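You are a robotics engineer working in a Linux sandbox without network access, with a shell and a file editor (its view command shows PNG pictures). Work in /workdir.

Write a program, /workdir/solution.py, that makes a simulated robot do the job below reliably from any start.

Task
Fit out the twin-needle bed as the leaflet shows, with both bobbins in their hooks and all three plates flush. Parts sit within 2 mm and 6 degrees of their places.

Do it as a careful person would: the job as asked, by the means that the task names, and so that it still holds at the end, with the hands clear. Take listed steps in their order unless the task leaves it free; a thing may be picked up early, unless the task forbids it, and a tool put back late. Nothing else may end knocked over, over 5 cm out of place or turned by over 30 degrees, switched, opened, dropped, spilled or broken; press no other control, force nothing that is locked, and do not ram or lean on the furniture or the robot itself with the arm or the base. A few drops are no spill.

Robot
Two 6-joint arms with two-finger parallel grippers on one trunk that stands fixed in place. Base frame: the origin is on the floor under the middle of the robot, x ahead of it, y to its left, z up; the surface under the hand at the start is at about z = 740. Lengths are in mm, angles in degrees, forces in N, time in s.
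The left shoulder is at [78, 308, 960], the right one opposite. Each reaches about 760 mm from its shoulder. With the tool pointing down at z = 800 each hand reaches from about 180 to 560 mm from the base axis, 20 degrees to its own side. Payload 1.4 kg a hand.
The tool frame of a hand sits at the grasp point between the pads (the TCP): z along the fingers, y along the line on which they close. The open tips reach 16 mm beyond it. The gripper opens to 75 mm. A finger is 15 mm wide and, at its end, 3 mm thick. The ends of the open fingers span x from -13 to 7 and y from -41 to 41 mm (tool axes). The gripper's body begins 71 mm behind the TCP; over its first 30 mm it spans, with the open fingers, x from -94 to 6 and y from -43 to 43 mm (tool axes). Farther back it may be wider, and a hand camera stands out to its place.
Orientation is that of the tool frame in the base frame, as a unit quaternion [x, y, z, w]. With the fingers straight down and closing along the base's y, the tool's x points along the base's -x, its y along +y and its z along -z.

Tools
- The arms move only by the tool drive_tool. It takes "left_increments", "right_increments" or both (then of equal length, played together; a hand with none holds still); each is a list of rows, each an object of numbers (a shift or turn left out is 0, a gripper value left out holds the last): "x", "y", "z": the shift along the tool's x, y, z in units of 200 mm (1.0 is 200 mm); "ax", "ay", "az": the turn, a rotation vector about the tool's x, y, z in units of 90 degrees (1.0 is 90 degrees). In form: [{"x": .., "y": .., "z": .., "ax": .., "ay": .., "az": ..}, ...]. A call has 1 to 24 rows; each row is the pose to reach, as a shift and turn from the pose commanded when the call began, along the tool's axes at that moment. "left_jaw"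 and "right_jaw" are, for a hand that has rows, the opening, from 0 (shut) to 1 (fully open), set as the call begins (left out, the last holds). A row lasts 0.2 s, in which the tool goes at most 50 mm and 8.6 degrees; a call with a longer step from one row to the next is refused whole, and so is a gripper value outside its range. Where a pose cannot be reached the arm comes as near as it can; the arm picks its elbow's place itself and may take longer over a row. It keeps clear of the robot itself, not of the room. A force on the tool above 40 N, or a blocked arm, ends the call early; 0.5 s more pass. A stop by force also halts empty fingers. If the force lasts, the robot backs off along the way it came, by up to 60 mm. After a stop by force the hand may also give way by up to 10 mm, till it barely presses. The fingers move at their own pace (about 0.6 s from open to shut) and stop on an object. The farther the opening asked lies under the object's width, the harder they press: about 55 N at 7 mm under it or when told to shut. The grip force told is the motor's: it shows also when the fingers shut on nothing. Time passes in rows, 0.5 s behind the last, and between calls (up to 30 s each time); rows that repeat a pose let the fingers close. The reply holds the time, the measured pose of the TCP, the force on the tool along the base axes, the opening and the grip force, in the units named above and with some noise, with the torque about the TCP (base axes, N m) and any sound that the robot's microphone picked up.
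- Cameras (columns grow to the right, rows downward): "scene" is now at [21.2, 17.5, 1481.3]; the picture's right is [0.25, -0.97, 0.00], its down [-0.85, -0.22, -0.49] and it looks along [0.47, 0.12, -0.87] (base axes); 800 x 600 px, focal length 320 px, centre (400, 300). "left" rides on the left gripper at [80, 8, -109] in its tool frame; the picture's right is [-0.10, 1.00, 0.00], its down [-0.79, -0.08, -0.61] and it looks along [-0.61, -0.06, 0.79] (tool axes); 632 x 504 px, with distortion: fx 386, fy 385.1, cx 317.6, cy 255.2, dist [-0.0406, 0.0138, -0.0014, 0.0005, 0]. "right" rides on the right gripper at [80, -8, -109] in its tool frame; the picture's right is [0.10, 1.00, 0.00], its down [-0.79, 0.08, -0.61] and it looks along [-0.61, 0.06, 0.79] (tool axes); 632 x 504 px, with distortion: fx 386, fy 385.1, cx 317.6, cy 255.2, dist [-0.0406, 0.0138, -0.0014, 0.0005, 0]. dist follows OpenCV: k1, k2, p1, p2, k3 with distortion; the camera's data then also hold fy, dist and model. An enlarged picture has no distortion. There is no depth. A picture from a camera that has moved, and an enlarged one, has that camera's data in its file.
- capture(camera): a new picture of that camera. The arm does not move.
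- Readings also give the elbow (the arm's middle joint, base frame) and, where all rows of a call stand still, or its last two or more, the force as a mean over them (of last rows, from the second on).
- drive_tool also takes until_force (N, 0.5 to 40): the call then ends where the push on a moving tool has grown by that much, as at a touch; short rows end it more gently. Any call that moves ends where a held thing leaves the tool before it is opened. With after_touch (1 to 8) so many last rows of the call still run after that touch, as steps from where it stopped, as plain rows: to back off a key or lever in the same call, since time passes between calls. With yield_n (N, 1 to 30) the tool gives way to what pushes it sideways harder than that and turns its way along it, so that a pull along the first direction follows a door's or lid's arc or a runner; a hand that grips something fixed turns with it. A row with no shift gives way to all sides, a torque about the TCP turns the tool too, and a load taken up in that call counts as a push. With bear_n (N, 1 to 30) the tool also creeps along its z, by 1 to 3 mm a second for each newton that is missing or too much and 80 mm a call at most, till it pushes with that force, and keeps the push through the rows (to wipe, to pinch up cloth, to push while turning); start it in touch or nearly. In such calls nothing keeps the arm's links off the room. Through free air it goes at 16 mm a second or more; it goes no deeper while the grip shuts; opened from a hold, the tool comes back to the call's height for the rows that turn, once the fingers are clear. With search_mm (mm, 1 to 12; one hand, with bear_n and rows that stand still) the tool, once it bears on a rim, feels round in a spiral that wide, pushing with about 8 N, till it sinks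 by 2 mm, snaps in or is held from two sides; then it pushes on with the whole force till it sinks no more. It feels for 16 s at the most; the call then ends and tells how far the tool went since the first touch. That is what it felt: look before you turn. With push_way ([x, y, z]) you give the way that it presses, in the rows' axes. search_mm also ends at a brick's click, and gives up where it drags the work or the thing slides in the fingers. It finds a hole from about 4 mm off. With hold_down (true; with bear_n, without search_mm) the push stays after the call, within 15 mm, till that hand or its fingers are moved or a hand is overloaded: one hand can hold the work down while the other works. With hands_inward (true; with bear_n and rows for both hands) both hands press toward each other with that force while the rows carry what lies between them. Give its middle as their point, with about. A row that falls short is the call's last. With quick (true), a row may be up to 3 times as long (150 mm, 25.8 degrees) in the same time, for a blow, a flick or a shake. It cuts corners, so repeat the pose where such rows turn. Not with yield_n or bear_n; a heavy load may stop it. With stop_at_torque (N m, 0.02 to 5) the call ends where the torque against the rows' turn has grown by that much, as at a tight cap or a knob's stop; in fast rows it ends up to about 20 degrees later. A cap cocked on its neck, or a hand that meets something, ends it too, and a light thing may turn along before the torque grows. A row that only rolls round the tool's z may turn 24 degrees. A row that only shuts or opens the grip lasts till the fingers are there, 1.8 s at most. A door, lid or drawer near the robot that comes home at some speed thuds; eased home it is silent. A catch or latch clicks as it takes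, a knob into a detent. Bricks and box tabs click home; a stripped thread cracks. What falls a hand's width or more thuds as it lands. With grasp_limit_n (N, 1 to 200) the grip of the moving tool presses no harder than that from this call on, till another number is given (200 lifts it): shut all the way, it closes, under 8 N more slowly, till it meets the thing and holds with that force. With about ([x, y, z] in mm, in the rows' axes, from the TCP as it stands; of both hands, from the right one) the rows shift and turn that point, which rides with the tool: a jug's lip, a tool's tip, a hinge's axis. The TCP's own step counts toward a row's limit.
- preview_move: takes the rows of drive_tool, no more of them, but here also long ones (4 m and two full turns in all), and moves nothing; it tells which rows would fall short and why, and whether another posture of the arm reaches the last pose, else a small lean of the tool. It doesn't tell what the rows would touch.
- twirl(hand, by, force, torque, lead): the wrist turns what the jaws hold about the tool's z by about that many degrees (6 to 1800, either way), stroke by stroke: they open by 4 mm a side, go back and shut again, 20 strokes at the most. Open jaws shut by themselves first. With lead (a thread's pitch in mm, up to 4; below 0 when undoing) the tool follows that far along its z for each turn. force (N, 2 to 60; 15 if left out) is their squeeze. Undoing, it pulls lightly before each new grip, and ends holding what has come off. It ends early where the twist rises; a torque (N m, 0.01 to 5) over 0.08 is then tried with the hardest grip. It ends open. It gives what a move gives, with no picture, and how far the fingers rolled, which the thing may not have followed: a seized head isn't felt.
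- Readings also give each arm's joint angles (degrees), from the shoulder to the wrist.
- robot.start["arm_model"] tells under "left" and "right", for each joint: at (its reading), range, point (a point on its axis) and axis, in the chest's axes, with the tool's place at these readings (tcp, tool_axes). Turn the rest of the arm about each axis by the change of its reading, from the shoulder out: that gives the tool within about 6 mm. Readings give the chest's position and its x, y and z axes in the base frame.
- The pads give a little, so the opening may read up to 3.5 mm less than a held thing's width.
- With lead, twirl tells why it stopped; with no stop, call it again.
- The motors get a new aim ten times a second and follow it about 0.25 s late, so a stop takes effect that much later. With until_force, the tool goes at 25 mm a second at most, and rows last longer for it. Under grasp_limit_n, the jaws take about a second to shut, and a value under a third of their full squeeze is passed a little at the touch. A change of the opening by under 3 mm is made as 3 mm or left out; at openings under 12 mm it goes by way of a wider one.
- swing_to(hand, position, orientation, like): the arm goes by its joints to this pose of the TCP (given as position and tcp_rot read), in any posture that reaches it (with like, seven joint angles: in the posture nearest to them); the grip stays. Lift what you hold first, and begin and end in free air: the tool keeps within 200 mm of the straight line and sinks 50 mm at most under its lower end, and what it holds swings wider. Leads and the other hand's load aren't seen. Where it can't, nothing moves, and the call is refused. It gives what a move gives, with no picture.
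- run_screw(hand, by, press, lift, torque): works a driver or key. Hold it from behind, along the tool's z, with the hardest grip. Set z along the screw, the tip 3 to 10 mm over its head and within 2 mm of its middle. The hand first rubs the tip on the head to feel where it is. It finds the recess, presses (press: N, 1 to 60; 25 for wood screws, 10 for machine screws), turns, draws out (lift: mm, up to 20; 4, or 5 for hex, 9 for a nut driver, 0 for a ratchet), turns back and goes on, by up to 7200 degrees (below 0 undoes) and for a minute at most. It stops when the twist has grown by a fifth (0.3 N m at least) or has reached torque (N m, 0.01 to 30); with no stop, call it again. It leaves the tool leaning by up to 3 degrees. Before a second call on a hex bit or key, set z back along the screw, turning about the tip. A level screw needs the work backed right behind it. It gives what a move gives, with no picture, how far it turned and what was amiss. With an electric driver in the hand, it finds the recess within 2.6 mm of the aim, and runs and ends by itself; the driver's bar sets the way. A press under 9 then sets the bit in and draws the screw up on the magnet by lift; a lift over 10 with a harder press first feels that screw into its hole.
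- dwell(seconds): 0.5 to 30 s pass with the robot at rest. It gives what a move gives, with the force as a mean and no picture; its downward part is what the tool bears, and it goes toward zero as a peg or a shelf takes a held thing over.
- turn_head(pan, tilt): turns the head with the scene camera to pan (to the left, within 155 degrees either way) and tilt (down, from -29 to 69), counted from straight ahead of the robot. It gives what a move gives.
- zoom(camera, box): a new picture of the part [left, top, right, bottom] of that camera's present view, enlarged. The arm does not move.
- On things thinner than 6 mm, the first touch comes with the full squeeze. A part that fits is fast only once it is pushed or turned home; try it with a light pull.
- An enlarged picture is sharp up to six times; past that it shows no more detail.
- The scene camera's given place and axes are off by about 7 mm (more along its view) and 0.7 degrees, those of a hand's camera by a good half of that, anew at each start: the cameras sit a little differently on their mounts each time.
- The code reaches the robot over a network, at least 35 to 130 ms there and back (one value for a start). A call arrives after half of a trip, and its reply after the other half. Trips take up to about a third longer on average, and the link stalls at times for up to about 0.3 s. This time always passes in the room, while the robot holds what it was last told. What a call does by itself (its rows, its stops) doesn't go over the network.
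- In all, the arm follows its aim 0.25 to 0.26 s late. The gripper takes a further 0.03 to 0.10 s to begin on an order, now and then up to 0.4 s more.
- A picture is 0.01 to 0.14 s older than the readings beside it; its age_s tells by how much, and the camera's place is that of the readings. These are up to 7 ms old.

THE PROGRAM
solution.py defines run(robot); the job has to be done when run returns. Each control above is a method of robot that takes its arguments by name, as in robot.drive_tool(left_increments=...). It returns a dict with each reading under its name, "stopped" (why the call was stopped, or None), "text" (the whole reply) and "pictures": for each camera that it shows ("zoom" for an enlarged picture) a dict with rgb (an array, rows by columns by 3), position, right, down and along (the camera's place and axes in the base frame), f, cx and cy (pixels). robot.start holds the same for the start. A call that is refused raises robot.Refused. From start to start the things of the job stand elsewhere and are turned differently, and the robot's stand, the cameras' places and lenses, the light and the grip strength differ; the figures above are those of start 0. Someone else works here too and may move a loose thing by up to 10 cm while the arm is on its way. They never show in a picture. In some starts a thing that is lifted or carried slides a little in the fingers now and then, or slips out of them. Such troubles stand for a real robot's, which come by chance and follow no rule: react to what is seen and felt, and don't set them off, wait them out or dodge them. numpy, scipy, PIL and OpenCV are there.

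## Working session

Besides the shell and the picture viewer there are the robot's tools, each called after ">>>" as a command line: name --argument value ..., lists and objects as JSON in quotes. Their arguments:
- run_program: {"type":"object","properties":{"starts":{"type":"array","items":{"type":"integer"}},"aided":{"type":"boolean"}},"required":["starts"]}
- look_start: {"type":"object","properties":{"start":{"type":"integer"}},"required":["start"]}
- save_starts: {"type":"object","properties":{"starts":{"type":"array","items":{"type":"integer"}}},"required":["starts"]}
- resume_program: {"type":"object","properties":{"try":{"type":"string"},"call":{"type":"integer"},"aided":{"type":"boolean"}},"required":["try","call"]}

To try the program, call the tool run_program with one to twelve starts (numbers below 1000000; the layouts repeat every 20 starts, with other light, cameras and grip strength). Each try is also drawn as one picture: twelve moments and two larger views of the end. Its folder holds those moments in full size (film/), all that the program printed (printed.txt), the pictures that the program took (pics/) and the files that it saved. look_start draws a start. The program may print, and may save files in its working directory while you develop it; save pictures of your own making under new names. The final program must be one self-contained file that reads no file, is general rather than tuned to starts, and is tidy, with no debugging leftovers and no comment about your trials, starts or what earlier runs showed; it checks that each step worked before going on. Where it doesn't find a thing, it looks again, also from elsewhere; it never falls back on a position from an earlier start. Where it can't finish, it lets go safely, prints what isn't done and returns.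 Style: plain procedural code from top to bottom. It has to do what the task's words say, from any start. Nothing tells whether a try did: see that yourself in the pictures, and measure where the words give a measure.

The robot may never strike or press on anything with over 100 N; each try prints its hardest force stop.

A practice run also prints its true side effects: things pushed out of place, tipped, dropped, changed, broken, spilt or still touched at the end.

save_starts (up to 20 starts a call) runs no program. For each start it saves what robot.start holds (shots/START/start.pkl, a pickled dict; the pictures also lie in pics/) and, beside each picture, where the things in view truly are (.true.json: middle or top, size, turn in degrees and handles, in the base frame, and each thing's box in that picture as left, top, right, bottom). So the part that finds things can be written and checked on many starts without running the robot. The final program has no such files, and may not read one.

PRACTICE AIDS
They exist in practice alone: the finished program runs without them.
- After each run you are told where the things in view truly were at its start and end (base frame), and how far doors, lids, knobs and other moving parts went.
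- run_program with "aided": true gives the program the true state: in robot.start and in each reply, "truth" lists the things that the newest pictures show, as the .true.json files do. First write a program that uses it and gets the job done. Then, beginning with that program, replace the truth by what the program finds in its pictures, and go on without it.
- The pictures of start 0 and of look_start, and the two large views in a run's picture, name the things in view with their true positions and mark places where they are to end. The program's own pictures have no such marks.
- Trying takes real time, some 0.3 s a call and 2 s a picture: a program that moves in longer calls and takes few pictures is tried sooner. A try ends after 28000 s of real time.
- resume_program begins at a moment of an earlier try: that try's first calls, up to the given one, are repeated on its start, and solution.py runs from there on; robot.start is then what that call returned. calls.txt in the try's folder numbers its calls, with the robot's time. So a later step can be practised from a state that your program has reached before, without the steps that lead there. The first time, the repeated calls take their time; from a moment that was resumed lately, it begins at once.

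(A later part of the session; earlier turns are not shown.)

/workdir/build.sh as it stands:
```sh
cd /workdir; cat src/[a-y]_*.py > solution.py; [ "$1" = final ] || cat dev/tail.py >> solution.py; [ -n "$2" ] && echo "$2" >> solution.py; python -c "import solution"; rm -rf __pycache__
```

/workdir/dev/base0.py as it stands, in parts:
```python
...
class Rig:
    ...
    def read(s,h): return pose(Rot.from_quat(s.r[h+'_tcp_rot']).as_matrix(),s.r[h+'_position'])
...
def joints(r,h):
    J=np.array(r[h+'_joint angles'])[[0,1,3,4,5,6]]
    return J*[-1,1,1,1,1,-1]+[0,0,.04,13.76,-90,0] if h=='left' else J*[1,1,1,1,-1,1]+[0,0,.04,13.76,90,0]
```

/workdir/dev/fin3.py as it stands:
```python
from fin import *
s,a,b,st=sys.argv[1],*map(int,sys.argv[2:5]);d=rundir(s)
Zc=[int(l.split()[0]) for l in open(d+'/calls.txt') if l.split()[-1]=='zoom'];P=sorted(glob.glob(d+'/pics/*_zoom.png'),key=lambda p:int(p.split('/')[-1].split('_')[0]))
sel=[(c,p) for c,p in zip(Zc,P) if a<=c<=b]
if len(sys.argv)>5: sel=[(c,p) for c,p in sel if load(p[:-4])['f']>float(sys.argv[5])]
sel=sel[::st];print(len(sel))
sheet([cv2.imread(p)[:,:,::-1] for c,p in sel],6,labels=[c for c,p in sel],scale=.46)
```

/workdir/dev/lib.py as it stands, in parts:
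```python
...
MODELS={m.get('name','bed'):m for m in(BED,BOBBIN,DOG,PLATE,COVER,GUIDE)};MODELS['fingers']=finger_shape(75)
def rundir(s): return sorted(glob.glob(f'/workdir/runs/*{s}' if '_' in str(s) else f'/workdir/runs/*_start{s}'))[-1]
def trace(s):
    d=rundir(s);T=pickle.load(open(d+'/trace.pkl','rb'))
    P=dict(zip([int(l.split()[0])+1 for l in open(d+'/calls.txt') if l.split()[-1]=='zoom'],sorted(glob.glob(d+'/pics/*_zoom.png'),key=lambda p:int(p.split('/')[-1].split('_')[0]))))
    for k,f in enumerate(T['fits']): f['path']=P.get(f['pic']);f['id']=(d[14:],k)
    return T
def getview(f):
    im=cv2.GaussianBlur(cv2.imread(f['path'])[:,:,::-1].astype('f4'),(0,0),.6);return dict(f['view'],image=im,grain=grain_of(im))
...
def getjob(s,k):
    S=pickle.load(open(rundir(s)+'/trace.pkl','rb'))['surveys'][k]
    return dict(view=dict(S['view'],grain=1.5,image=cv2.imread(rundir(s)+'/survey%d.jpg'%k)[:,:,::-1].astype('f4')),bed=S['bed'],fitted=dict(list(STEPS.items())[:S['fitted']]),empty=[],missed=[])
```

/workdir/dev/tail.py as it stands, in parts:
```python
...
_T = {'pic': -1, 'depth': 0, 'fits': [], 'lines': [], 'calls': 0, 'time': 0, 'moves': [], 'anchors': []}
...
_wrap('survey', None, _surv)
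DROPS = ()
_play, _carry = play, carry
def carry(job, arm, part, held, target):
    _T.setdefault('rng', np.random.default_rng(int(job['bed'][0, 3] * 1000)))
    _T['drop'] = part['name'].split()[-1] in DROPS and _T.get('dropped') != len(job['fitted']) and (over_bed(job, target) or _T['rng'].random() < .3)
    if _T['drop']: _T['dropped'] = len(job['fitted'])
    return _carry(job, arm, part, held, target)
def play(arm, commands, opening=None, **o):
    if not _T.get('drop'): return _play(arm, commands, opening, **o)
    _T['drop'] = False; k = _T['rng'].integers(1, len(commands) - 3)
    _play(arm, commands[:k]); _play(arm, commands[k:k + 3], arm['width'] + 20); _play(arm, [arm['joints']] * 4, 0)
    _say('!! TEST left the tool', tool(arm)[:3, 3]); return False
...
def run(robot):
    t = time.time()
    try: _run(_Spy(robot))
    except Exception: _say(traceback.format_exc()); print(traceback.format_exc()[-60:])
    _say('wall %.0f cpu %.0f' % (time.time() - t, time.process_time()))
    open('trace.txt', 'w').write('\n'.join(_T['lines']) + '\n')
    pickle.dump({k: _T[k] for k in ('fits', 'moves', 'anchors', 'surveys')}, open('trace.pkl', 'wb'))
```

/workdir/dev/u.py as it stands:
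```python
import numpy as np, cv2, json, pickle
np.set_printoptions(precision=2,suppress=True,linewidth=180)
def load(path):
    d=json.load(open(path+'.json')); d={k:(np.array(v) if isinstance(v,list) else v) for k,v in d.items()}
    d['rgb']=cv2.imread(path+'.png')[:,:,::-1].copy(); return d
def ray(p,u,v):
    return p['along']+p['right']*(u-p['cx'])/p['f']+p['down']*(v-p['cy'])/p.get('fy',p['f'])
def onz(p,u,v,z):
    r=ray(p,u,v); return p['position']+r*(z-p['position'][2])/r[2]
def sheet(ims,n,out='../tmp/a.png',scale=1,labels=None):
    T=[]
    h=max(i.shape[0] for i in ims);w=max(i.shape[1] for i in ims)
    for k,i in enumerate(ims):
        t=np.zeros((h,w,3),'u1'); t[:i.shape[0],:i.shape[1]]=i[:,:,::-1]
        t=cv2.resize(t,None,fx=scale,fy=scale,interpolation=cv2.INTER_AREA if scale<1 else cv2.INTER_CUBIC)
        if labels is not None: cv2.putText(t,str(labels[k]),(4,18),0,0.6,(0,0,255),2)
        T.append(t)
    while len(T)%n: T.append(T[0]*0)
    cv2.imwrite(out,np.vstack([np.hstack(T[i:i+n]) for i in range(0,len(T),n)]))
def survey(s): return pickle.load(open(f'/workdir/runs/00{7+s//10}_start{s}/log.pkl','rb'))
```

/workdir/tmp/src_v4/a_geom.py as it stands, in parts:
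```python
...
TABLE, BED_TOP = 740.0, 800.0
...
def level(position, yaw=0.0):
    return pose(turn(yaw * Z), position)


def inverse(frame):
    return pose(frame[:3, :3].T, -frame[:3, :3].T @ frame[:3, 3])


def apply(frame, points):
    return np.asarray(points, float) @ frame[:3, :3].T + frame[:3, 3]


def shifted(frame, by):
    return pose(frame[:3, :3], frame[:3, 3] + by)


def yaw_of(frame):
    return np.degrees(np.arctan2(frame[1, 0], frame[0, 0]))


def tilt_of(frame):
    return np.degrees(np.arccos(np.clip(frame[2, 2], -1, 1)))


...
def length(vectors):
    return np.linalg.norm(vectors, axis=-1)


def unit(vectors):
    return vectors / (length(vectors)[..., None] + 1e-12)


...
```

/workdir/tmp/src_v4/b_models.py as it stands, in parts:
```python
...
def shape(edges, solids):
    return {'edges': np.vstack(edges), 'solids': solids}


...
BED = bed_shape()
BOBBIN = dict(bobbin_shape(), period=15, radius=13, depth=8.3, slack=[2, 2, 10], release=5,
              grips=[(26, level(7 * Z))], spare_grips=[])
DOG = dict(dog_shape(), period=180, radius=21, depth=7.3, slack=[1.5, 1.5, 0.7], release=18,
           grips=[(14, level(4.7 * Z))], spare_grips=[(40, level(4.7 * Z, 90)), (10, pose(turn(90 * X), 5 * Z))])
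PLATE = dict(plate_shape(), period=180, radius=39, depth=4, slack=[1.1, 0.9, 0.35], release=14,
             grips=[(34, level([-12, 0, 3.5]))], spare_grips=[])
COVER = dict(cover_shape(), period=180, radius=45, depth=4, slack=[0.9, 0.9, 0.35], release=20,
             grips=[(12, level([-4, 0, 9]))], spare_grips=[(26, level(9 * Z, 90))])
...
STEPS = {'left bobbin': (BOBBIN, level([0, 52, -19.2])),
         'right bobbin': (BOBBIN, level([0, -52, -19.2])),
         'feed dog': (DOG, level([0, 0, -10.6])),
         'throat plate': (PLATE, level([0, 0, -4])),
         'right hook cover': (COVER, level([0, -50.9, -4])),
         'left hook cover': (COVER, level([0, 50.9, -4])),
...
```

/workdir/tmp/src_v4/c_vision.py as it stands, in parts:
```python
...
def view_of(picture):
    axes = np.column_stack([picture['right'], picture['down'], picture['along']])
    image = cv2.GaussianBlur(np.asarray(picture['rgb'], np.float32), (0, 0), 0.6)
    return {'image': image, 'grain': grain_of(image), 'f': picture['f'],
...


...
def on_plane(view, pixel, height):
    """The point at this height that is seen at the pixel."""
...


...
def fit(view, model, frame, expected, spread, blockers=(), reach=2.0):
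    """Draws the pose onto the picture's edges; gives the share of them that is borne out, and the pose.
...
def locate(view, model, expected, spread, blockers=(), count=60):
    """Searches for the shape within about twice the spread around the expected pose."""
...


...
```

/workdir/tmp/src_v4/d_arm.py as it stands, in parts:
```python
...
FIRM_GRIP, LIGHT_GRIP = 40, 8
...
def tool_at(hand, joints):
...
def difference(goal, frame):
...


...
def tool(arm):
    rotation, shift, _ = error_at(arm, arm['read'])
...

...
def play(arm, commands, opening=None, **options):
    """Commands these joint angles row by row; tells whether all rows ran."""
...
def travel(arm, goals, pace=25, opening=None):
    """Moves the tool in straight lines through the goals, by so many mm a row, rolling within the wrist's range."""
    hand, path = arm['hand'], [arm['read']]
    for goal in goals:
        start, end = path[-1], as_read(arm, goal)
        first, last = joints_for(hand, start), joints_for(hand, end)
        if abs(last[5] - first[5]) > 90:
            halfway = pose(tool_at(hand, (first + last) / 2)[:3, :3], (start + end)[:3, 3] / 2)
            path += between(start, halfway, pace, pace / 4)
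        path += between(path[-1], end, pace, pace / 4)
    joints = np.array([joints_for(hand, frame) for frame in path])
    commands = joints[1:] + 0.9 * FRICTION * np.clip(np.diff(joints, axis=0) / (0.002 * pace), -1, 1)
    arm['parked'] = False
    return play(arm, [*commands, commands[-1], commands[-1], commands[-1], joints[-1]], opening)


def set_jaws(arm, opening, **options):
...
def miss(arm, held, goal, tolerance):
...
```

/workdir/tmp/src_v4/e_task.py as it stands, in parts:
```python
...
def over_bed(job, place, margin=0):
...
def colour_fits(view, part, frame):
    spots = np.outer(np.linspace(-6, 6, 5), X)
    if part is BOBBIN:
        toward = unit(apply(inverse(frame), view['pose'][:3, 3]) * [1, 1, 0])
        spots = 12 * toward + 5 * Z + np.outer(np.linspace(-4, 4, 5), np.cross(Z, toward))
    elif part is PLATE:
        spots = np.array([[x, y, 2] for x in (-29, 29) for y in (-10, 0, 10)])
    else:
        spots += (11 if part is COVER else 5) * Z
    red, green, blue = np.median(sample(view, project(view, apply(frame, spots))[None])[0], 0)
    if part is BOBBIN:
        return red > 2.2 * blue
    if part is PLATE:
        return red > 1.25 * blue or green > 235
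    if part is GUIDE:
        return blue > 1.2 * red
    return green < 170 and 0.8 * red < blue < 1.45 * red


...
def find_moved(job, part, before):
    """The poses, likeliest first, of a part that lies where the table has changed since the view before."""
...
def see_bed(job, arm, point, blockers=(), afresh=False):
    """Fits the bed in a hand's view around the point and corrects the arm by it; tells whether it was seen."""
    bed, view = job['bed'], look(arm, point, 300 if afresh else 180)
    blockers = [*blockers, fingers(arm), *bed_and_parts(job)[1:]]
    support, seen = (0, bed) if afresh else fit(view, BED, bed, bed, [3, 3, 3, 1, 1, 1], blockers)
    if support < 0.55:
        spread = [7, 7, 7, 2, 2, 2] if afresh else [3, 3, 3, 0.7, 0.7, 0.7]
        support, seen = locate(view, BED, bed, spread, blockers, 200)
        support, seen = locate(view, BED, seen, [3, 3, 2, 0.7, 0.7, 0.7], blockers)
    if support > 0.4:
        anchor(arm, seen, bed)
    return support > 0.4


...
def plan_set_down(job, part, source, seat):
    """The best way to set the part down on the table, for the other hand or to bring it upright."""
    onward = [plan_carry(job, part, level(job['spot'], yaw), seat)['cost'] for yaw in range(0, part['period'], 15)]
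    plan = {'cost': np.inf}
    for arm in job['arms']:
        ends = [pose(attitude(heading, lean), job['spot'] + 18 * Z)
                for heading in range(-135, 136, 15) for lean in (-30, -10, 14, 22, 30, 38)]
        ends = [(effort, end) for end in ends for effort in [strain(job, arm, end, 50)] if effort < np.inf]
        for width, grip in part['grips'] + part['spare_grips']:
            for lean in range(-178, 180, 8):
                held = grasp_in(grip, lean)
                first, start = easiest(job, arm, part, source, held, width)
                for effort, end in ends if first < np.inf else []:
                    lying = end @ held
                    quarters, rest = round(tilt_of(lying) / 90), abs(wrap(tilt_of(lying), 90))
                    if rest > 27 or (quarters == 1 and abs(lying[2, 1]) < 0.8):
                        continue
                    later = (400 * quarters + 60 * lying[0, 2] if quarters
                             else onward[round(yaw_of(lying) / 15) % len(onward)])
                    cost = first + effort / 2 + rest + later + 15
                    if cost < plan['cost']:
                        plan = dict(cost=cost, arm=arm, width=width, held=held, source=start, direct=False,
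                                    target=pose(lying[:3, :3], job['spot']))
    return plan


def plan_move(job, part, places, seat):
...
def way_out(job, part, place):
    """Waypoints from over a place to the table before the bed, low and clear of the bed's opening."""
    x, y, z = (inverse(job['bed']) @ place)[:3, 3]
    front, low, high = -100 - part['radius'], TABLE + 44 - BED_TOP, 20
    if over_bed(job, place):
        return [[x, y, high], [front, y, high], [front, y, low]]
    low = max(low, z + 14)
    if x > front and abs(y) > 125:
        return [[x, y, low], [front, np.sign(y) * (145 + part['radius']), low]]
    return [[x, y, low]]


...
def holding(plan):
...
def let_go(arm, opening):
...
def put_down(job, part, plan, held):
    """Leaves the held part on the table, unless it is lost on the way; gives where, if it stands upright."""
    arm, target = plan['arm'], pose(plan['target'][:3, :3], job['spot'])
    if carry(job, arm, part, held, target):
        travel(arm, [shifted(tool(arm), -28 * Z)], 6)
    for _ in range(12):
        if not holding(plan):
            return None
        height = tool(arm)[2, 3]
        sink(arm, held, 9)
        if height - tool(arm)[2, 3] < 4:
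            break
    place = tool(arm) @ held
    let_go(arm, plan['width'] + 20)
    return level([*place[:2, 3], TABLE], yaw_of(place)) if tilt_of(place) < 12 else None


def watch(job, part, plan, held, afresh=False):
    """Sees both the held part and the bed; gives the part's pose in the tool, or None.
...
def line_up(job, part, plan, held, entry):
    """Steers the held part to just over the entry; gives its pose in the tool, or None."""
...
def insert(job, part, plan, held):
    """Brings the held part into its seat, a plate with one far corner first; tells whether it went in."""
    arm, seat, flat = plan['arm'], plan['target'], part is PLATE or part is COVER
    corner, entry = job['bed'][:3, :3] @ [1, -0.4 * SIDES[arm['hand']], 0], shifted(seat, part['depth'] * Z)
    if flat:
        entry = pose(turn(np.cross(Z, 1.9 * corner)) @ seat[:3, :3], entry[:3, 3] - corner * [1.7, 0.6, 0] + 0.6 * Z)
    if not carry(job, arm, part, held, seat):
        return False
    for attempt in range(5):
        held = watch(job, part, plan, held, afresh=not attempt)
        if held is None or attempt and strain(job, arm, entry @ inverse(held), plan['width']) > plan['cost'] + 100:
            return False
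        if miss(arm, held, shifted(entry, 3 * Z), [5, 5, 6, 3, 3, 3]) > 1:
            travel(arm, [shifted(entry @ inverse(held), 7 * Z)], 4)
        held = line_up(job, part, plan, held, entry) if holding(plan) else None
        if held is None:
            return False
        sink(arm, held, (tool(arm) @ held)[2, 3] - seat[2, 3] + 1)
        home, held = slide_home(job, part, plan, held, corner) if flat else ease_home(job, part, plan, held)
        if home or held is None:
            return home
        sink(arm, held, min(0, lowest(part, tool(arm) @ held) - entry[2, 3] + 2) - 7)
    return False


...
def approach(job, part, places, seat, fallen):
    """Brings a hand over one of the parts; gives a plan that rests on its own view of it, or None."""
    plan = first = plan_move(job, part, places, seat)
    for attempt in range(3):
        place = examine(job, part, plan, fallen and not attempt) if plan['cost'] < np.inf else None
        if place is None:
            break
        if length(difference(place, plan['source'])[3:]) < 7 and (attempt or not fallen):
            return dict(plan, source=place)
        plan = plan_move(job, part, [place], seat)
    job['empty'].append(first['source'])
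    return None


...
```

View /workdir/tmp/a.png

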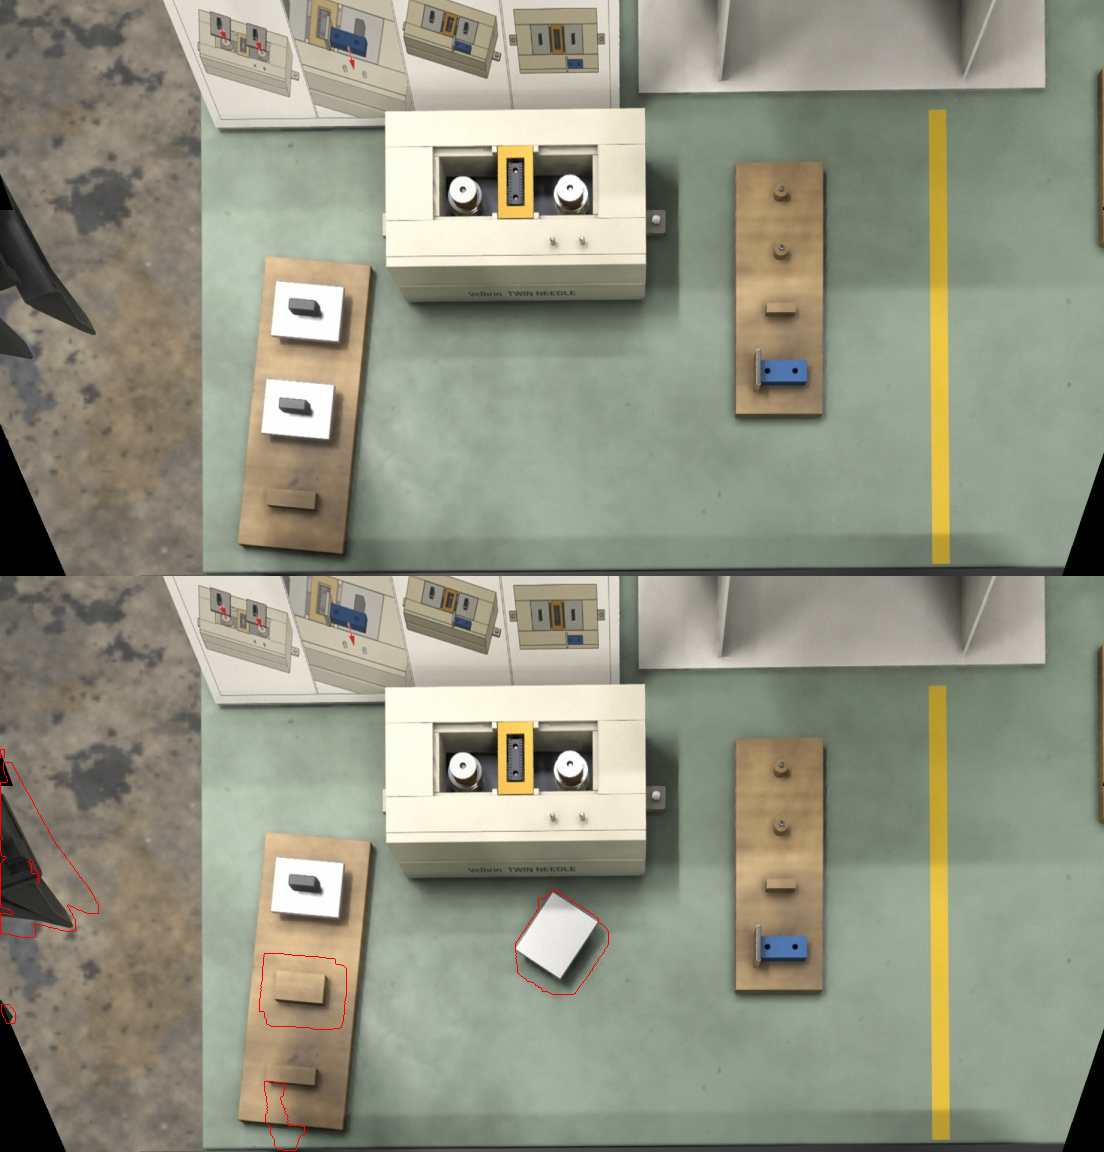

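```bash
cd /workdir/dev && cat > fin4.py <<'EOF'
from fin import *
s,a,b,bx,by,sy=sys.argv[1],*map(int,sys.argv[2:7]);d=rundir(s)
Zc=[int(l.split()[0]) for l in open(d+'/calls.txt') if l.split()[-1]=='zoom'];P=dict(zip(Zc,sorted(glob.glob(d+'/pics/*_zoom.png'),key=lambda p:int(p.split('/')[-1].split('_')[0]))))
bed=level([bx,by,800]);first=True
for c in Zc:
    if a<=c<=b and c+1 in P and c-1 not in P:
        v,w=view_of(load(P[c][:-4])),view_of(load(P[c+1][:-4]))
        if v['f']<w['f']: v,w=w,v
        q,bed=locate(w,BED,bed,[8,8,8,3,3,3] if first else [3,3,3,1,1,1],count=300 if first else 60);first=False
        seat=bed@level([0,sy*50.9,-4]);r,f=locate(v,COVER,shifted(seat,8*Z),[6,4,6,3,5,3],count=300)
        q,bed=locate(w,BED,bed,[2,2,2,1,1,1],[(COVER['solids'],f,1.5)]);seat=bed@level([0,sy*50.9,-4])
        print(c,'bed %.2f cov %.2f'%(q,r),difference(inverse(seat)@f,np.eye(4)).round(1),'in cam',(inverse(v['pose'])@f)[:3,3].round(1),round(tilt_of(inverse(v['pose'])@f),1),flush=True)
EOF
python fin4.py 024_start61 345 521 550 60 1
```

```text
348 bed 0.59 cov 0.53 [-1.6 -5.1 22.8  1.7  2.  -0.1] in cam [ -1.3 -16.6 151.6] 124.2
360 bed 0.62 cov 0.54 [-2.1  5.1  4.3  1.6  1.   0.7] in cam [ -0.8 -16.9 150.3] 125.2
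365 bed 0.62 cov 0.57 [-0.7  7.   8.3  0.8  1.4  0.2] in cam [ -0.9 -16.5 150.7] 125.2
372 bed 0.60 cov 0.55 [-3.4  7.3 10.2  0.1  2.9 -0.1] in cam [ -0.8 -16.4 151.2] 125.0
377 bed 0.59 cov 0.56 [-3.6  6.9 11.  -0.1  2.9 -0.2] in cam [ -0.8 -16.4 151.2] 125.1
380 bed 0.61 cov 0.53 [-2.9  9.2  7.9  1.1  2.5 -0.1] in cam [ -0.9 -16.5 150.7] 125.2
386 bed 0.62 cov 0.56 [ 0.8  7.7  4.2  0.2  0.3 -0.2] in cam [ -0.9 -15.9 151.2] 127.1
390 bed 0.61 cov 0.55 [-0.4  4.6  3.6  1.7  0.3 -0.2] in cam [ -0.4 -15.3 150.9] 127.2
394 bed 0.60 cov 0.53 [-0.4  5.7  2.3  4.4  0.3  0. ] in cam [  0.1 -14.4 150.5] 127.1
398 bed 0.58 cov 0.53 [ 3.3  4.  15.8  0.9 -1.  -0.4] in cam [ -0.5 -14.2 150.4] 127.3
402 bed 0.61 cov 0.56 [-0.6  6.   8.5  0.4  1.7 -0.1] in cam [ -0.5 -14.2 150.3] 127.4
408 bed 0.61 cov 0.52 [ 8.4  2.7  4.4 -0.5 -0.1 -0.1] in cam [ -0.7 -13.9 150.2] 127.6
412 bed 0.62 cov 0.53 [ 9.4  2.5 17.4 -1.  -0.9 -0.1] in cam [ -0.6 -14.  150.2] 127.4
416 bed 0.60 cov 0.53 [-1.5  6.2  7.1 -0.1  2.5 -0.2] in cam [ -0.7 -14.  150.2] 127.3
422 bed 0.60 cov 0.55 [ 9.3  2.1  4.3 -0.2  0.3 -0.1] in cam [ -0.7 -13.9 150. ] 127.6
426 bed 0.62 cov 0.52 [11.1  1.4 13.4 -0.7 -0.6 -0.1] in cam [ -0.6 -13.9 150.2] 127.6
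431 bed 0.60 cov 0.53 [-0.7  5.8  8.6  0.2  2.4  0.1] in cam [ -0.6 -13.9 150.1] 127.6
437 bed 0.61 cov 0.55 [ 7.9  2.6  4.4 -0.3  0.2  0. ] in cam [ -0.7 -13.8 150. ] 128.2
441 bed 0.59 cov 0.51 [ 6.9  2.9 14.7  0.7 -0.1  0.1] in cam [ -0.8 -13.7 149.8] 128.0
452 bed 0.60 cov 0.54 [-1.   6.1  7.7 -0.3  1.7 -0.2] in cam [ -0.7 -13.8 149.8] 128.1
458 bed 0.60 cov 0.53 [ 9.5  1.7  4.5 -0.3  0.4  0.1] in cam [ -0.7 -13.9 149.9] 127.5
491 bed 0.61 cov 0.56 [-7.   5.8 15.2 -0.6  0.9  0.3] in cam [ -1.4 -21.8 150.2] 120.1
502 bed 0.63 cov 0.55 [-2.2 -0.2  5.8  0.5  2.1 -0. ] in cam [ -1.5 -22.  149.7] 120.1
508 bed 0.63 cov 0.59 [-1.5 -0.1  7.5  0.4  1.8 -0.1] in cam [ -1.5 -22.  149.9] 120.1
514 bed 0.65 cov 0.57 [ 1.  -0.5 -0.3 -0.2 -0.2  0.1] in cam [ -1.6 -21.6 151.3] 122.3
518 bed 0.63 cov 0.59 [ 1.  -0.5 -0.4 -0.4 -0.2 -0. ] in cam [ -2.3 -36.9 160.9] 122.6
```

```bash
cd /workdir/dev && cat > t35.py <<'EOF'
from lib import *
import os,sys
rng=np.random.default_rng(1);R=[]
for d in sorted(glob.glob('../runs/01[89]_*')+glob.glob('../runs/02[1235]_*')):
    F=[f for f in trace(d.split('/')[-1])['fits'] if f['by']=='see_bed' and list(f['spread'])==[3,3,3,1,1,1]]
    for f in F[::7]:
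        v=getview(f);E=f['expected'];B=f['blockers'];t=time.process_time()
        mid=lambda fr:apply(inverse(fr),on_plane(v,np.array([316,252]),800))
        a,ga=fit(v,BED,E,E,[3,3,3,1,1,1],B);t1=time.process_time()
        b,gb=locate(v,BED,E,[3,3,3,.7,.7,.7],B,40);t2=time.process_time()
        E2=shifted(gb,[rng.normal(),rng.choice([-5.5,5.5]),rng.normal()])
        c,gc=fit(v,BED,E2,E2,[3,3,3,1,1,1],B);e,ge=locate(v,BED,E2,[3,3,3,.7,.7,.7],B,40)
        R.append([a,b,length(mid(ga)-mid(gb)),c,length(mid(gc)-mid(gb)),e,length(mid(ge)-mid(gb)),t1-t,t2-t1])
        if R[-1][2]>.6 or R[-1][6]>.6: print(f['id'],np.array(R[-1]),flush=True)
R=np.array(R);print(len(R),'quick fit accepted though wrong:',((R[:,3]>.55)&(R[:,4]>2)).mean(),'search wrong:',(R[:,6]>2).mean(),'times',R[:,7:].mean(0),'support',np.percentile(R[:,1],[0,5,50]))
EOF
timeout 570 python t35.py
```

```text
('019_start35', 113) [0.65 0.85 6.24 0.64 6.24 0.86 0.06 0.01 0.34]
('019_start39', 116) [0.53 0.86 9.18 0.57 6.39 0.86 0.01 0.01 0.34]
('019_start39', 130) [0.69 0.89 6.22 0.68 6.19 0.89 0.01 0.01 0.35]
('019_start40', 14) [0.6  0.75 1.78 0.56 6.64 0.75 0.   0.01 0.31]
('019_start40', 138) [0.6  0.74 0.95 0.52 6.08 0.74 0.   0.01 0.3 ]
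('023_start66', 119) [0.77 0.8  0.83 0.54 7.04 0.8  0.28 0.01 0.28]
('023_start69', 14) [0.65 0.84 1.27 0.58 6.51 0.84 0.   0.02 0.31]
('025_start58', 76) [0.41 0.88 5.41 0.68 6.05 0.87 0.02 0.01 0.36]
('025_start60', 14) [0.6  0.83 3.12 0.63 6.18 0.83 0.01 0.01 0.31]
('025_start61', 127) [0.66 0.84 6.15 0.63 5.51 0.84 0.09 0.01 0.33]
158 quick fit accepted though wrong: 0.6075949367088608 search wrong: 0.0 times [0.01 0.34] support [0.67 0.74 0.83]
```

```bash
cd /workdir/dev && cat > t36.py <<'EOF'
from lib import *
import os,sys
R=[];by,step=sys.argv[1],int(sys.argv[2])
for d in sorted(glob.glob('../runs/01[89]_*')+glob.glob('../runs/02[1235]_*')):
    F=[f for f in trace(d.split('/')[-1])['fits'] if f['by']==by and f['spread'][0]<=2]
    for f in F[::step]:
        v=getview(f);E=f['expected'];B=f['blockers'];m=MODELS[f['model']];t=time.process_time()
        a,ga=f['support'],f['seen']
        b,gb=locate(v,m,E,[3,3,3,3,3,3],B,150);e=difference(gb,ga);sight=unit((ga-v['pose'])[:3,3])
        R.append([a,b,length(np.cross(e[:3],sight)),e[:3]@sight,length(e[3:5]),time.process_time()-t])
        if R[-1][2]>.7 or abs(R[-1][3])>2 or R[-1][4]>2: print(f['id'],f['model'],np.array(R[-1][:5]),flush=True)
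R=np.array(R);print(by,len(R),'times',R[:,5].mean(0),'support',np.percentile(R[:,1],[0,5,50]))
EOF
(timeout 570 python t36.py see_held 2 > ../tmp/h.txt &) ; timeout 570 python t36.py pick 2; sleep 200; cat ../tmp/h.txt
```

```text
('018_start31', 107) edge guide [0.51 0.63 0.4  1.96 2.58]
('019_start52', 46) feed dog [0.56 0.63 0.24 2.93 0.41]
('025_start56', 125) hook cover [ 0.21  0.28  3.16 -3.19  1.25]
('025_start56', 138) hook cover [ 0.43  0.48  2.01 -0.4   5.54]
('025_start56', 140) hook cover [ 0.16  0.26  7.3  -0.23  7.23]
('025_start56', 142) hook cover [ 0.13  0.23  7.18 -3.06 10.34]
('025_start60', 119) edge guide [0.54 0.56 0.09 2.37 2.17]
pick 312 times 0.4880342483525642 support [0.   0.51 0.64]
('018_start28', 125) edge guide [0.5  0.58 0.03 0.47 2.03]
('018_start28', 129) edge guide [0.49 0.58 0.03 0.46 2.02]
('018_start30', 25) bobbin [ 0.45  0.63  0.24 -2.97  0.6 ]
('018_start31', 109) edge guide [0.51 0.61 0.05 0.36 2.06]
('019_start34', 113) hook cover [ 0.59  0.67  0.32 -2.01  0.91]
('019_start34', 130) edge guide [0.48 0.53 0.03 0.93 2.05]
('019_start34', 134) edge guide [0.45 0.55 0.02 0.84 2.13]
('019_start35', 140) hook cover [0.47 0.57 1.52 2.09 4.56]
('019_start35', 156) hook cover [0.56 0.69 1.01 0.77 2.8 ]
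('019_start36', 9) bobbin [ 0.37  0.71  0.47 -4.31  1.91]
('019_start37', 9) bobbin [ 0.34  0.61  0.46 -4.25  1.86]
('019_start37', 21) bobbin [ 0.42  0.76  0.38 -3.5   1.47]
('019_start40', 27) bobbin [ 0.38  0.71  0.47 -4.26  1.89]
('019_start40', 84) throat plate [0.42 0.44 0.7  1.55 1.09]
('019_start41', 9) bobbin [ 0.39  0.63  0.39 -3.48  1.59]
('019_start41', 21) bobbin [ 0.47  0.7   0.21 -2.24  0.77]
('019_start42', 98) throat plate [ 0.42  0.46  1.67 -7.7   1.97]
('021_start51', 59) throat plate [0.59 0.59 0.25 2.51 0.88]
('023_start66', 46) feed dog [0.49 0.49 0.05 2.7  1.26]
('023_start68', 49) feed dog [0.59 0.6  0.31 3.9  0.68]
('023_start70', 61) feed dog [0.63 0.63 0.12 2.08 0.32]
('025_start56', 88) hook cover [ 0.28  0.49  3.81 -2.12 12.94]
('025_start56', 95) hook cover [ 0.57  0.61  0.78 -1.86  1.97]
('025_start58', 74) hook cover [ 0.29  0.32  1.73 -8.77  2.69]
see_held 658 times 0.24692802642401188 support [0.32 0.53 0.66]
```

```bash
cd /workdir/dev && sed -n 211,300p ../runs/024_start54/calls.txt | awk '{printf "%s:%s:%s ", $1,$2,substr($4,1,2)}'; echo; python fin3.py 024_start54 212 290 1 0 >/dev/null; cat > t37.py <<'EOF'
from fin import *
d=rundir('024_start54')
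Zc=[int(l.split()[0]) for l in open(d+'/calls.txt') if l.split()[-1]=='zoom'];P=sorted(glob.glob(d+'/pics/*_zoom.png'),key=lambda p:int(p.split('/')[-1].split('_')[0]))
sel=[(c,cv2.imread(p)[:,:,::-1]) for c,p in zip(Zc,P) if 212<=c<=295];sel=[x for x in sel if x[1].shape[1]<700]
sheet([x[1] for x in sel],5,labels=[c for c,p in sel],scale=.55)
EOF
python t37.py; cd ..; grep -h -A40 "PICK throat" runs/01[5-9]*/trace.txt runs/02*/trace.txt | grep " picked" | cut -c12- | head -60
```

```text
211:331.0:dr 212:331.2:zo 213:333.7:dr 214:333.8:zo 215:336.1:dr 216:337.6:dr 217:339.0:dr 218:340.4:dr 219:341.9:dr 220:343.3:dr 221:343.4:zo 222:345.6:dr 223:347.6:dr 224:347.7:zo 225:349.7:dr 226:350.5:sw 227:352.6:dr 228:355.6:dr 229:360.2:dr 230:361.1:sw 231:361.2:ca 232:361.4:zo 233:361.5:zo 234:361.7:zo 235:361.9:zo 236:362.0:zo 237:362.2:zo 238:379.2:ca 239:379.4:zo 240:379.5:zo 241:379.7:zo 242:379.8:zo 243:380.0:zo 244:380.1:zo 245:401.7:dr 246:401.9:zo 247:405.1:dr 248:405.2:zo 249:408.8:dr 250:409.7:sw 251:413.7:dr 252:413.8:zo 253:417.0:dr 254:417.1:zo 255:420.4:dr 256:420.5:zo 257:423.5:dr 258:424.4:sw 259:424.5:ca 260:424.6:zo 261:424.8:zo 262:425.0:zo 263:425.1:zo 264:425.3:zo 265:425.4:zo 266:440.6:ca 267:440.8:zo 268:440.9:zo 269:441.1:zo 270:441.2:zo 271:441.4:zo 272:441.5:zo 273:461.6:dr 274:461.7:zo 275:471.2:dr 276:471.4:zo 277:473.9:dr 278:474.0:zo 279:476.4:dr 280:476.5:zo 281:478.6:dr 282:480.6:dr 283:480.7:zo 284:483.1:dr 285:488.6:dr 286:492.6:dr 287:492.8:zo 288:493.0:zo 289:497.2:dr 290:498.6:dr 291:500.1:dr 292:500.2:zo 293:500.5:zo 294:501.9:dr 295:503.4:dr 296:504.8:dr 297:506.4:dr 298:507.8:dr 299:509.2:dr 300:510.7:dr 
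  picked [-0.94 -0.14  6.51 -2.01  0.55 -0.47]
  picked [-1.17  0.07  5.69 -1.96  0.73  0.53]
  picked [0.5  0.1  4.97 1.47 0.07 0.06]
  picked [-0.51  0.17  7.02  1.44  0.35  0.41]
  picked [ 0.81 -0.22  4.89 -1.29  0.78 -1.04]
  picked [-0.16  0.03  0.13 -0.21  0.15  0.35]
  picked [ 0.12 -0.28  5.71 -1.88 -0.45 -0.91]
  picked [  3.89  -0.92   4.48 -12.27   2.92  -0.  ]
  picked [ 0.86 -0.3   6.7  -2.18 -0.22 -1.04]
  picked [ 0.91  0.08  7.63  1.72 -0.2   0.39]
  picked [-1.97  0.02  4.16  0.62  1.11 -0.13]
  picked [ 1.6  -0.12  3.83 -1.28  0.36 -0.89]
  picked [-0.94  0.21  5.43  0.93  0.61  0.54]
  picked [ 1.27 -0.53  2.99 -0.72 -0.04 -0.48]
  picked [ 1.78 -0.29  6.01  1.9  -0.55 -1.54]
  picked None
  picked [ 1.41 -0.03 -0.33  0.44 -0.41  0.44]
  picked [ 3.49 -0.26  6.92  1.74 -1.05 -1.07]
  picked [-0.32 -0.09  5.67 -1.74  0.02 -0.2 ]
  picked [ 0.04 -0.02  5.51 -2.06  0.26  0.23]
  picked [ 0.38 -0.12  4.83 -1.13  0.91 -1.07]
  picked [-0.63 -0.23  5.16 -1.48  0.56 -0.45]
  picked [ 1.59  0.07  6.21  1.88 -0.44  0.42]
  picked [2.2  0.19 5.19 1.58 0.07 0.23]
  picked [ 0.99 -0.11  4.76 -1.5   0.64 -0.62]
  picked [ 3.36 -0.3   5.82  1.5  -0.82 -1.04]
  picked [-0.31 -0.18  5.61 -0.94  0.22 -0.93]
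  picked [-0.84 -0.11  4.77 -1.9   0.32 -0.06]
  picked [-0.22  0.17  6.23  2.46  0.17  0.77]
  picked [ 1.73 -0.03  5.13 -1.88  0.08  0.08]
  picked [ 0.23 -0.24  7.79 -2.69 -0.22 -1.11]
  picked [ 1.15  0.33  5.82  1.3  -0.12  0.69]
  picked [-1.33 -0.    5.91  1.76  0.87  0.68]
  picked [ 0.84 -0.14  4.94  1.11  0.91  0.03]
  picked [-1.01 -0.03 -0.39 -0.04  0.07  0.06]
  picked [ 0.95 -0.14  4.2  -1.22  0.03 -0.9 ]
  picked [ 3.   -0.24  6.96 -1.91 -0.25 -0.94]
  picked [ 1.45 -0.36  5.22 -1.32 -0.11 -1.29]
  picked [ 0.2   0.15  4.27 -0.64  0.3   0.25]
  picked [-0.    0.04  3.98 -0.23  0.34 -0.19]
```

View /workdir/tmp/a.png

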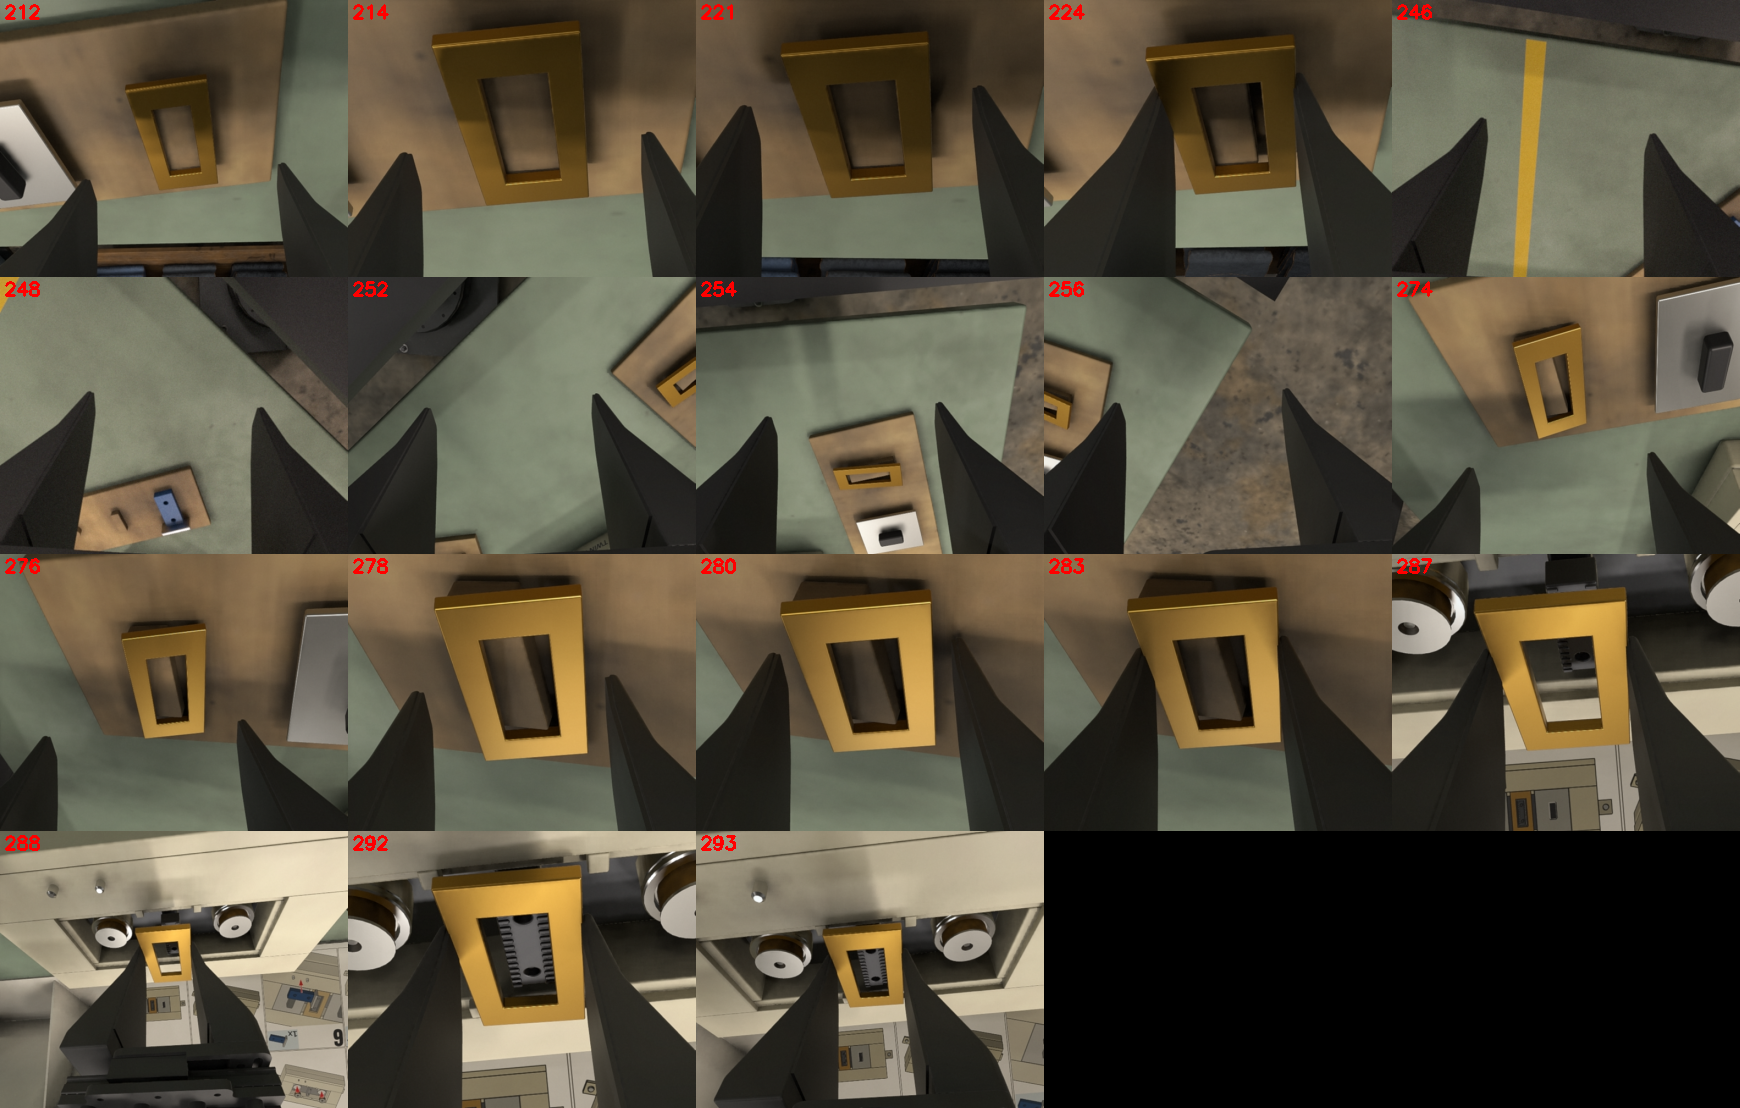

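```bash
cd /workdir && cat dev/ed.py && python - <<'EOF'
def rep(p,a,b):
    s=open(p).read();assert s.count(a)==1,(s.count(a),a);open(p,'w').write(s.replace(a,b))
T='src/e_task.py'
rep(T,'''    support, seen = (0, bed) if afresh else fit(view, BED, bed, bed, [3, 3, 3, 1, 1, 1], blockers)
    if support < 0.55:
        spread = [7, 7, 7, 2, 2, 2] if afresh else [3, 3, 3, 0.7, 0.7, 0.7]
        support, seen = locate(view, BED, bed, spread, blockers, 200)
        support, seen = locate(view, BED, seen, [3, 3, 2, 0.7, 0.7, 0.7], blockers)
''','''    spread, count = ([7, 7, 7, 2, 2, 2], 200) if afresh else ([3, 3, 3, 0.7, 0.7, 0.7], 40)
    support, seen = locate(view, BED, bed, spread, blockers, count)
    support, seen = locate(view, BED, seen, [3, 3, 2, 0.7, 0.7, 0.7], blockers, count // 3)
''')
rep(T,'''    front, low, high = -100 - part['radius'], TABLE + 44 - BED_TOP, 20
    if over_bed(job, place):
''','''    front, low, high = -100 - part['radius'], TABLE + 44 - BED_TOP, 16 + 0.4 * part['radius']
    if over_bed(job, place) or z > -10:
''')
rep(T,'''        if miss(arm, held, shifted(entry, 3 * Z), [5, 5, 6, 3, 3, 3]) > 1:
            travel(arm, [shifted(entry @ inverse(held), 7 * Z)], 4)
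        held = line_up(job, part, plan, held, entry) if holding(plan) else None
''','''        near = (miss(arm, held, shifted(entry, 3 * Z), [5, 5, 6, 3, 3, 3]) < 1
                or travel(arm, [shifted(entry @ inverse(held), 7 * Z)], 4))
        held = line_up(job, part, plan, held, entry) if near and holding(plan) else None
''')
rep(T,'''    return green < 170 and 0.8 * red < blue < 1.45 * red
''','''    return (green < 170 or part is COVER and tilt_of(frame) > 120) and 0.8 * red < blue < 1.45 * red
''')
rep(T,'''    plan = {'cost': np.inf}
    for arm in job['arms']:
        ends''','''    grips = [EDGE_GRIP] if part is COVER and tilt_of(source) > 120 else part['grips'] + part['spare_grips']
    plan = {'cost': np.inf}
    for arm in job['arms']:
        ends''')
rep(T,'''        for width, grip in part['grips'] + part['spare_grips']:
''','''        for width, grip in grips:
''')
rep(T,'''    place = tool(arm) @ held
    let_go(arm, plan['width'] + 20)
''','''    place = tool(arm) @ held
    if part is COVER and tilt_of(place) > 60:
        set_jaws(arm, 0, grasp_limit_n=LIGHT_GRIP)
        travel(arm, [shifted(tool(arm), -out * place[:3, 2] * [1, 1, 0] - 8 * Z) for out in (0, 40)], 4)
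    let_go(arm, plan['width'] + 20)
''')
rep(T,'''    """Leaves the held part on the table, unless it is lost on the way; gives where, if it stands upright."""
''','''    """Leaves the held part on the table, unless it is lost on the way; gives where, if it was set down upright.

    A cover that comes down on its edge is tipped over onto its underside.
    """
''')
rep(T,'''    plan = first = plan_move(job, part, places, seat)
    for attempt''','''    plan = first = plan_move(job, part, places, seat)
    if fallen and plan['cost'] == np.inf:
        plan = plan_move(job, part, [level(first['source'][:3, 3], yaw) for yaw in (0, 60, 120)], seat)
    for attempt''')
A='src/d_arm.py'
rep(A,'''    """Moves the tool in straight lines through the goals, by so many mm a row, rolling within the wrist's range."""
''','''    """Moves the tool in straight lines through the goals, by so many mm a row; tells whether it got there."""
''')
rep(A,'''    return play(arm, [*commands, commands[-1], commands[-1], commands[-1], joints[-1]], opening)
''','''    return (play(arm, [*commands, commands[-1], commands[-1], commands[-1], joints[-1]], opening)
            and length((arm['read'] - path[-1])[:3, 3]) < 25)
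''')
M='src/b_models.py'
rep(M,'''             spare_grips=[])

# The leaflet''','''             spare_grips=[])
EDGE_GRIP = 69, level(6 * Z, 90)  # for a cover that lies on its handle

# The leaflet''')
EOF
cd dev && cat > t38.py <<'EOF'
from lib import *
a=getjob('025_start56',6)
for k in (7,8,9,12):
    b=getjob('025_start56',k);b['fitted']={n:(p,b['bed']@s) for n,(p,s) in b['fitted'].items()}
    print([(p[:3,3].round(),round(yaw_of(p)),round(tilt_of(p))) for p in find_moved(b,COVER,a['view'])])
EOF
python t38.py
```

```text
import glob
def rep(old,new,n=1):
    hits=[(f,open(f).read()) for f in glob.glob('/workdir/src/*.py')+['/workdir/dev/tail.py']];c=sum(s.count(old) for f,s in hits)
    assert c==n or (n==0 and c),(c,old)
    for f,s in hits:
        if old in s: open(f,'w').write(s.replace(old,new))
def func(name,new):
    import re
    for f in glob.glob('/workdir/src/*.py'):
        s=open(f).read();m=re.search(r'^def '+name+r'\(.*?(?=\n\n\n|\n?\Z)',s,re.S|re.M)
        if m: open(f,'w').write((s[:m.start()]+new.strip('\n')+s[m.end():]).replace('\n\n\n\n\n\n','\n\n\n'));return
    assert 0,name
[(array([402.,  70., 748.]), -34, 178), (array([207., 380., 756.]), -95, 101)]
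[(array([401.,  70., 748.]), -34, 178), (array([182., 266., 753.]), 92, 102)]
[(array([402.,  70., 748.]), -34, 178)]
[(array([402.,  70., 748.]), -34, 178), (array([182., 269., 753.]), -88, 102)]
```

```bash
cd /workdir && python - <<'EOF'
p='dev/tail.py';s=open(p).read()
s=s.replace('''    if _T['drop']: _T['dropped'] = len(job['fitted'])
''','''    if _T['drop']: _T['dropped'] = len(job['fitted']); _T['edge'] = job['bed'][0, 3] - _T['rng'].uniform(86, 100), held
''')
s=s.replace('''    _play(arm, commands[:k]); _play''','''    if EDGE:
        xs = np.array([(tool_at(arm['hand'], c) @ _T['edge'][1])[0, 3] + arm['error'][0, 3] for c in commands]); k = np.where(xs < _T['edge'][0])[0][-1]
        q = commands[k] + (commands[k + 1] - commands[k]) * (_T['edge'][0] - xs[k]) / (xs[k + 1] - xs[k]); commands = commands[:k] + [q] * 7; k += 3
    _play(arm, commands[:k]); _play''')
s=s.replace("(over_bed(job, target) or _T['rng'].random() < .3)","(over_bed(job, target) or not EDGE and _T['rng'].random() < .3)")
s=s.replace('''DROPS = ()
''','''DROPS, EDGE, SKIP = (), False, ()
''')
s=s.replace('''    t = time.time()
''','''    t = time.time()
    for n in list(STEPS):
        if n.split()[-1] in SKIP: del STEPS[n]
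''')
open(p,'w').write(s)
EOF
sh build.sh dev "CAP, DROPS, EDGE, SKIP = 600, ('cover',), True, ('bobbin', 'dog', 'plate', 'guide')"
```

```text
(no output)
```

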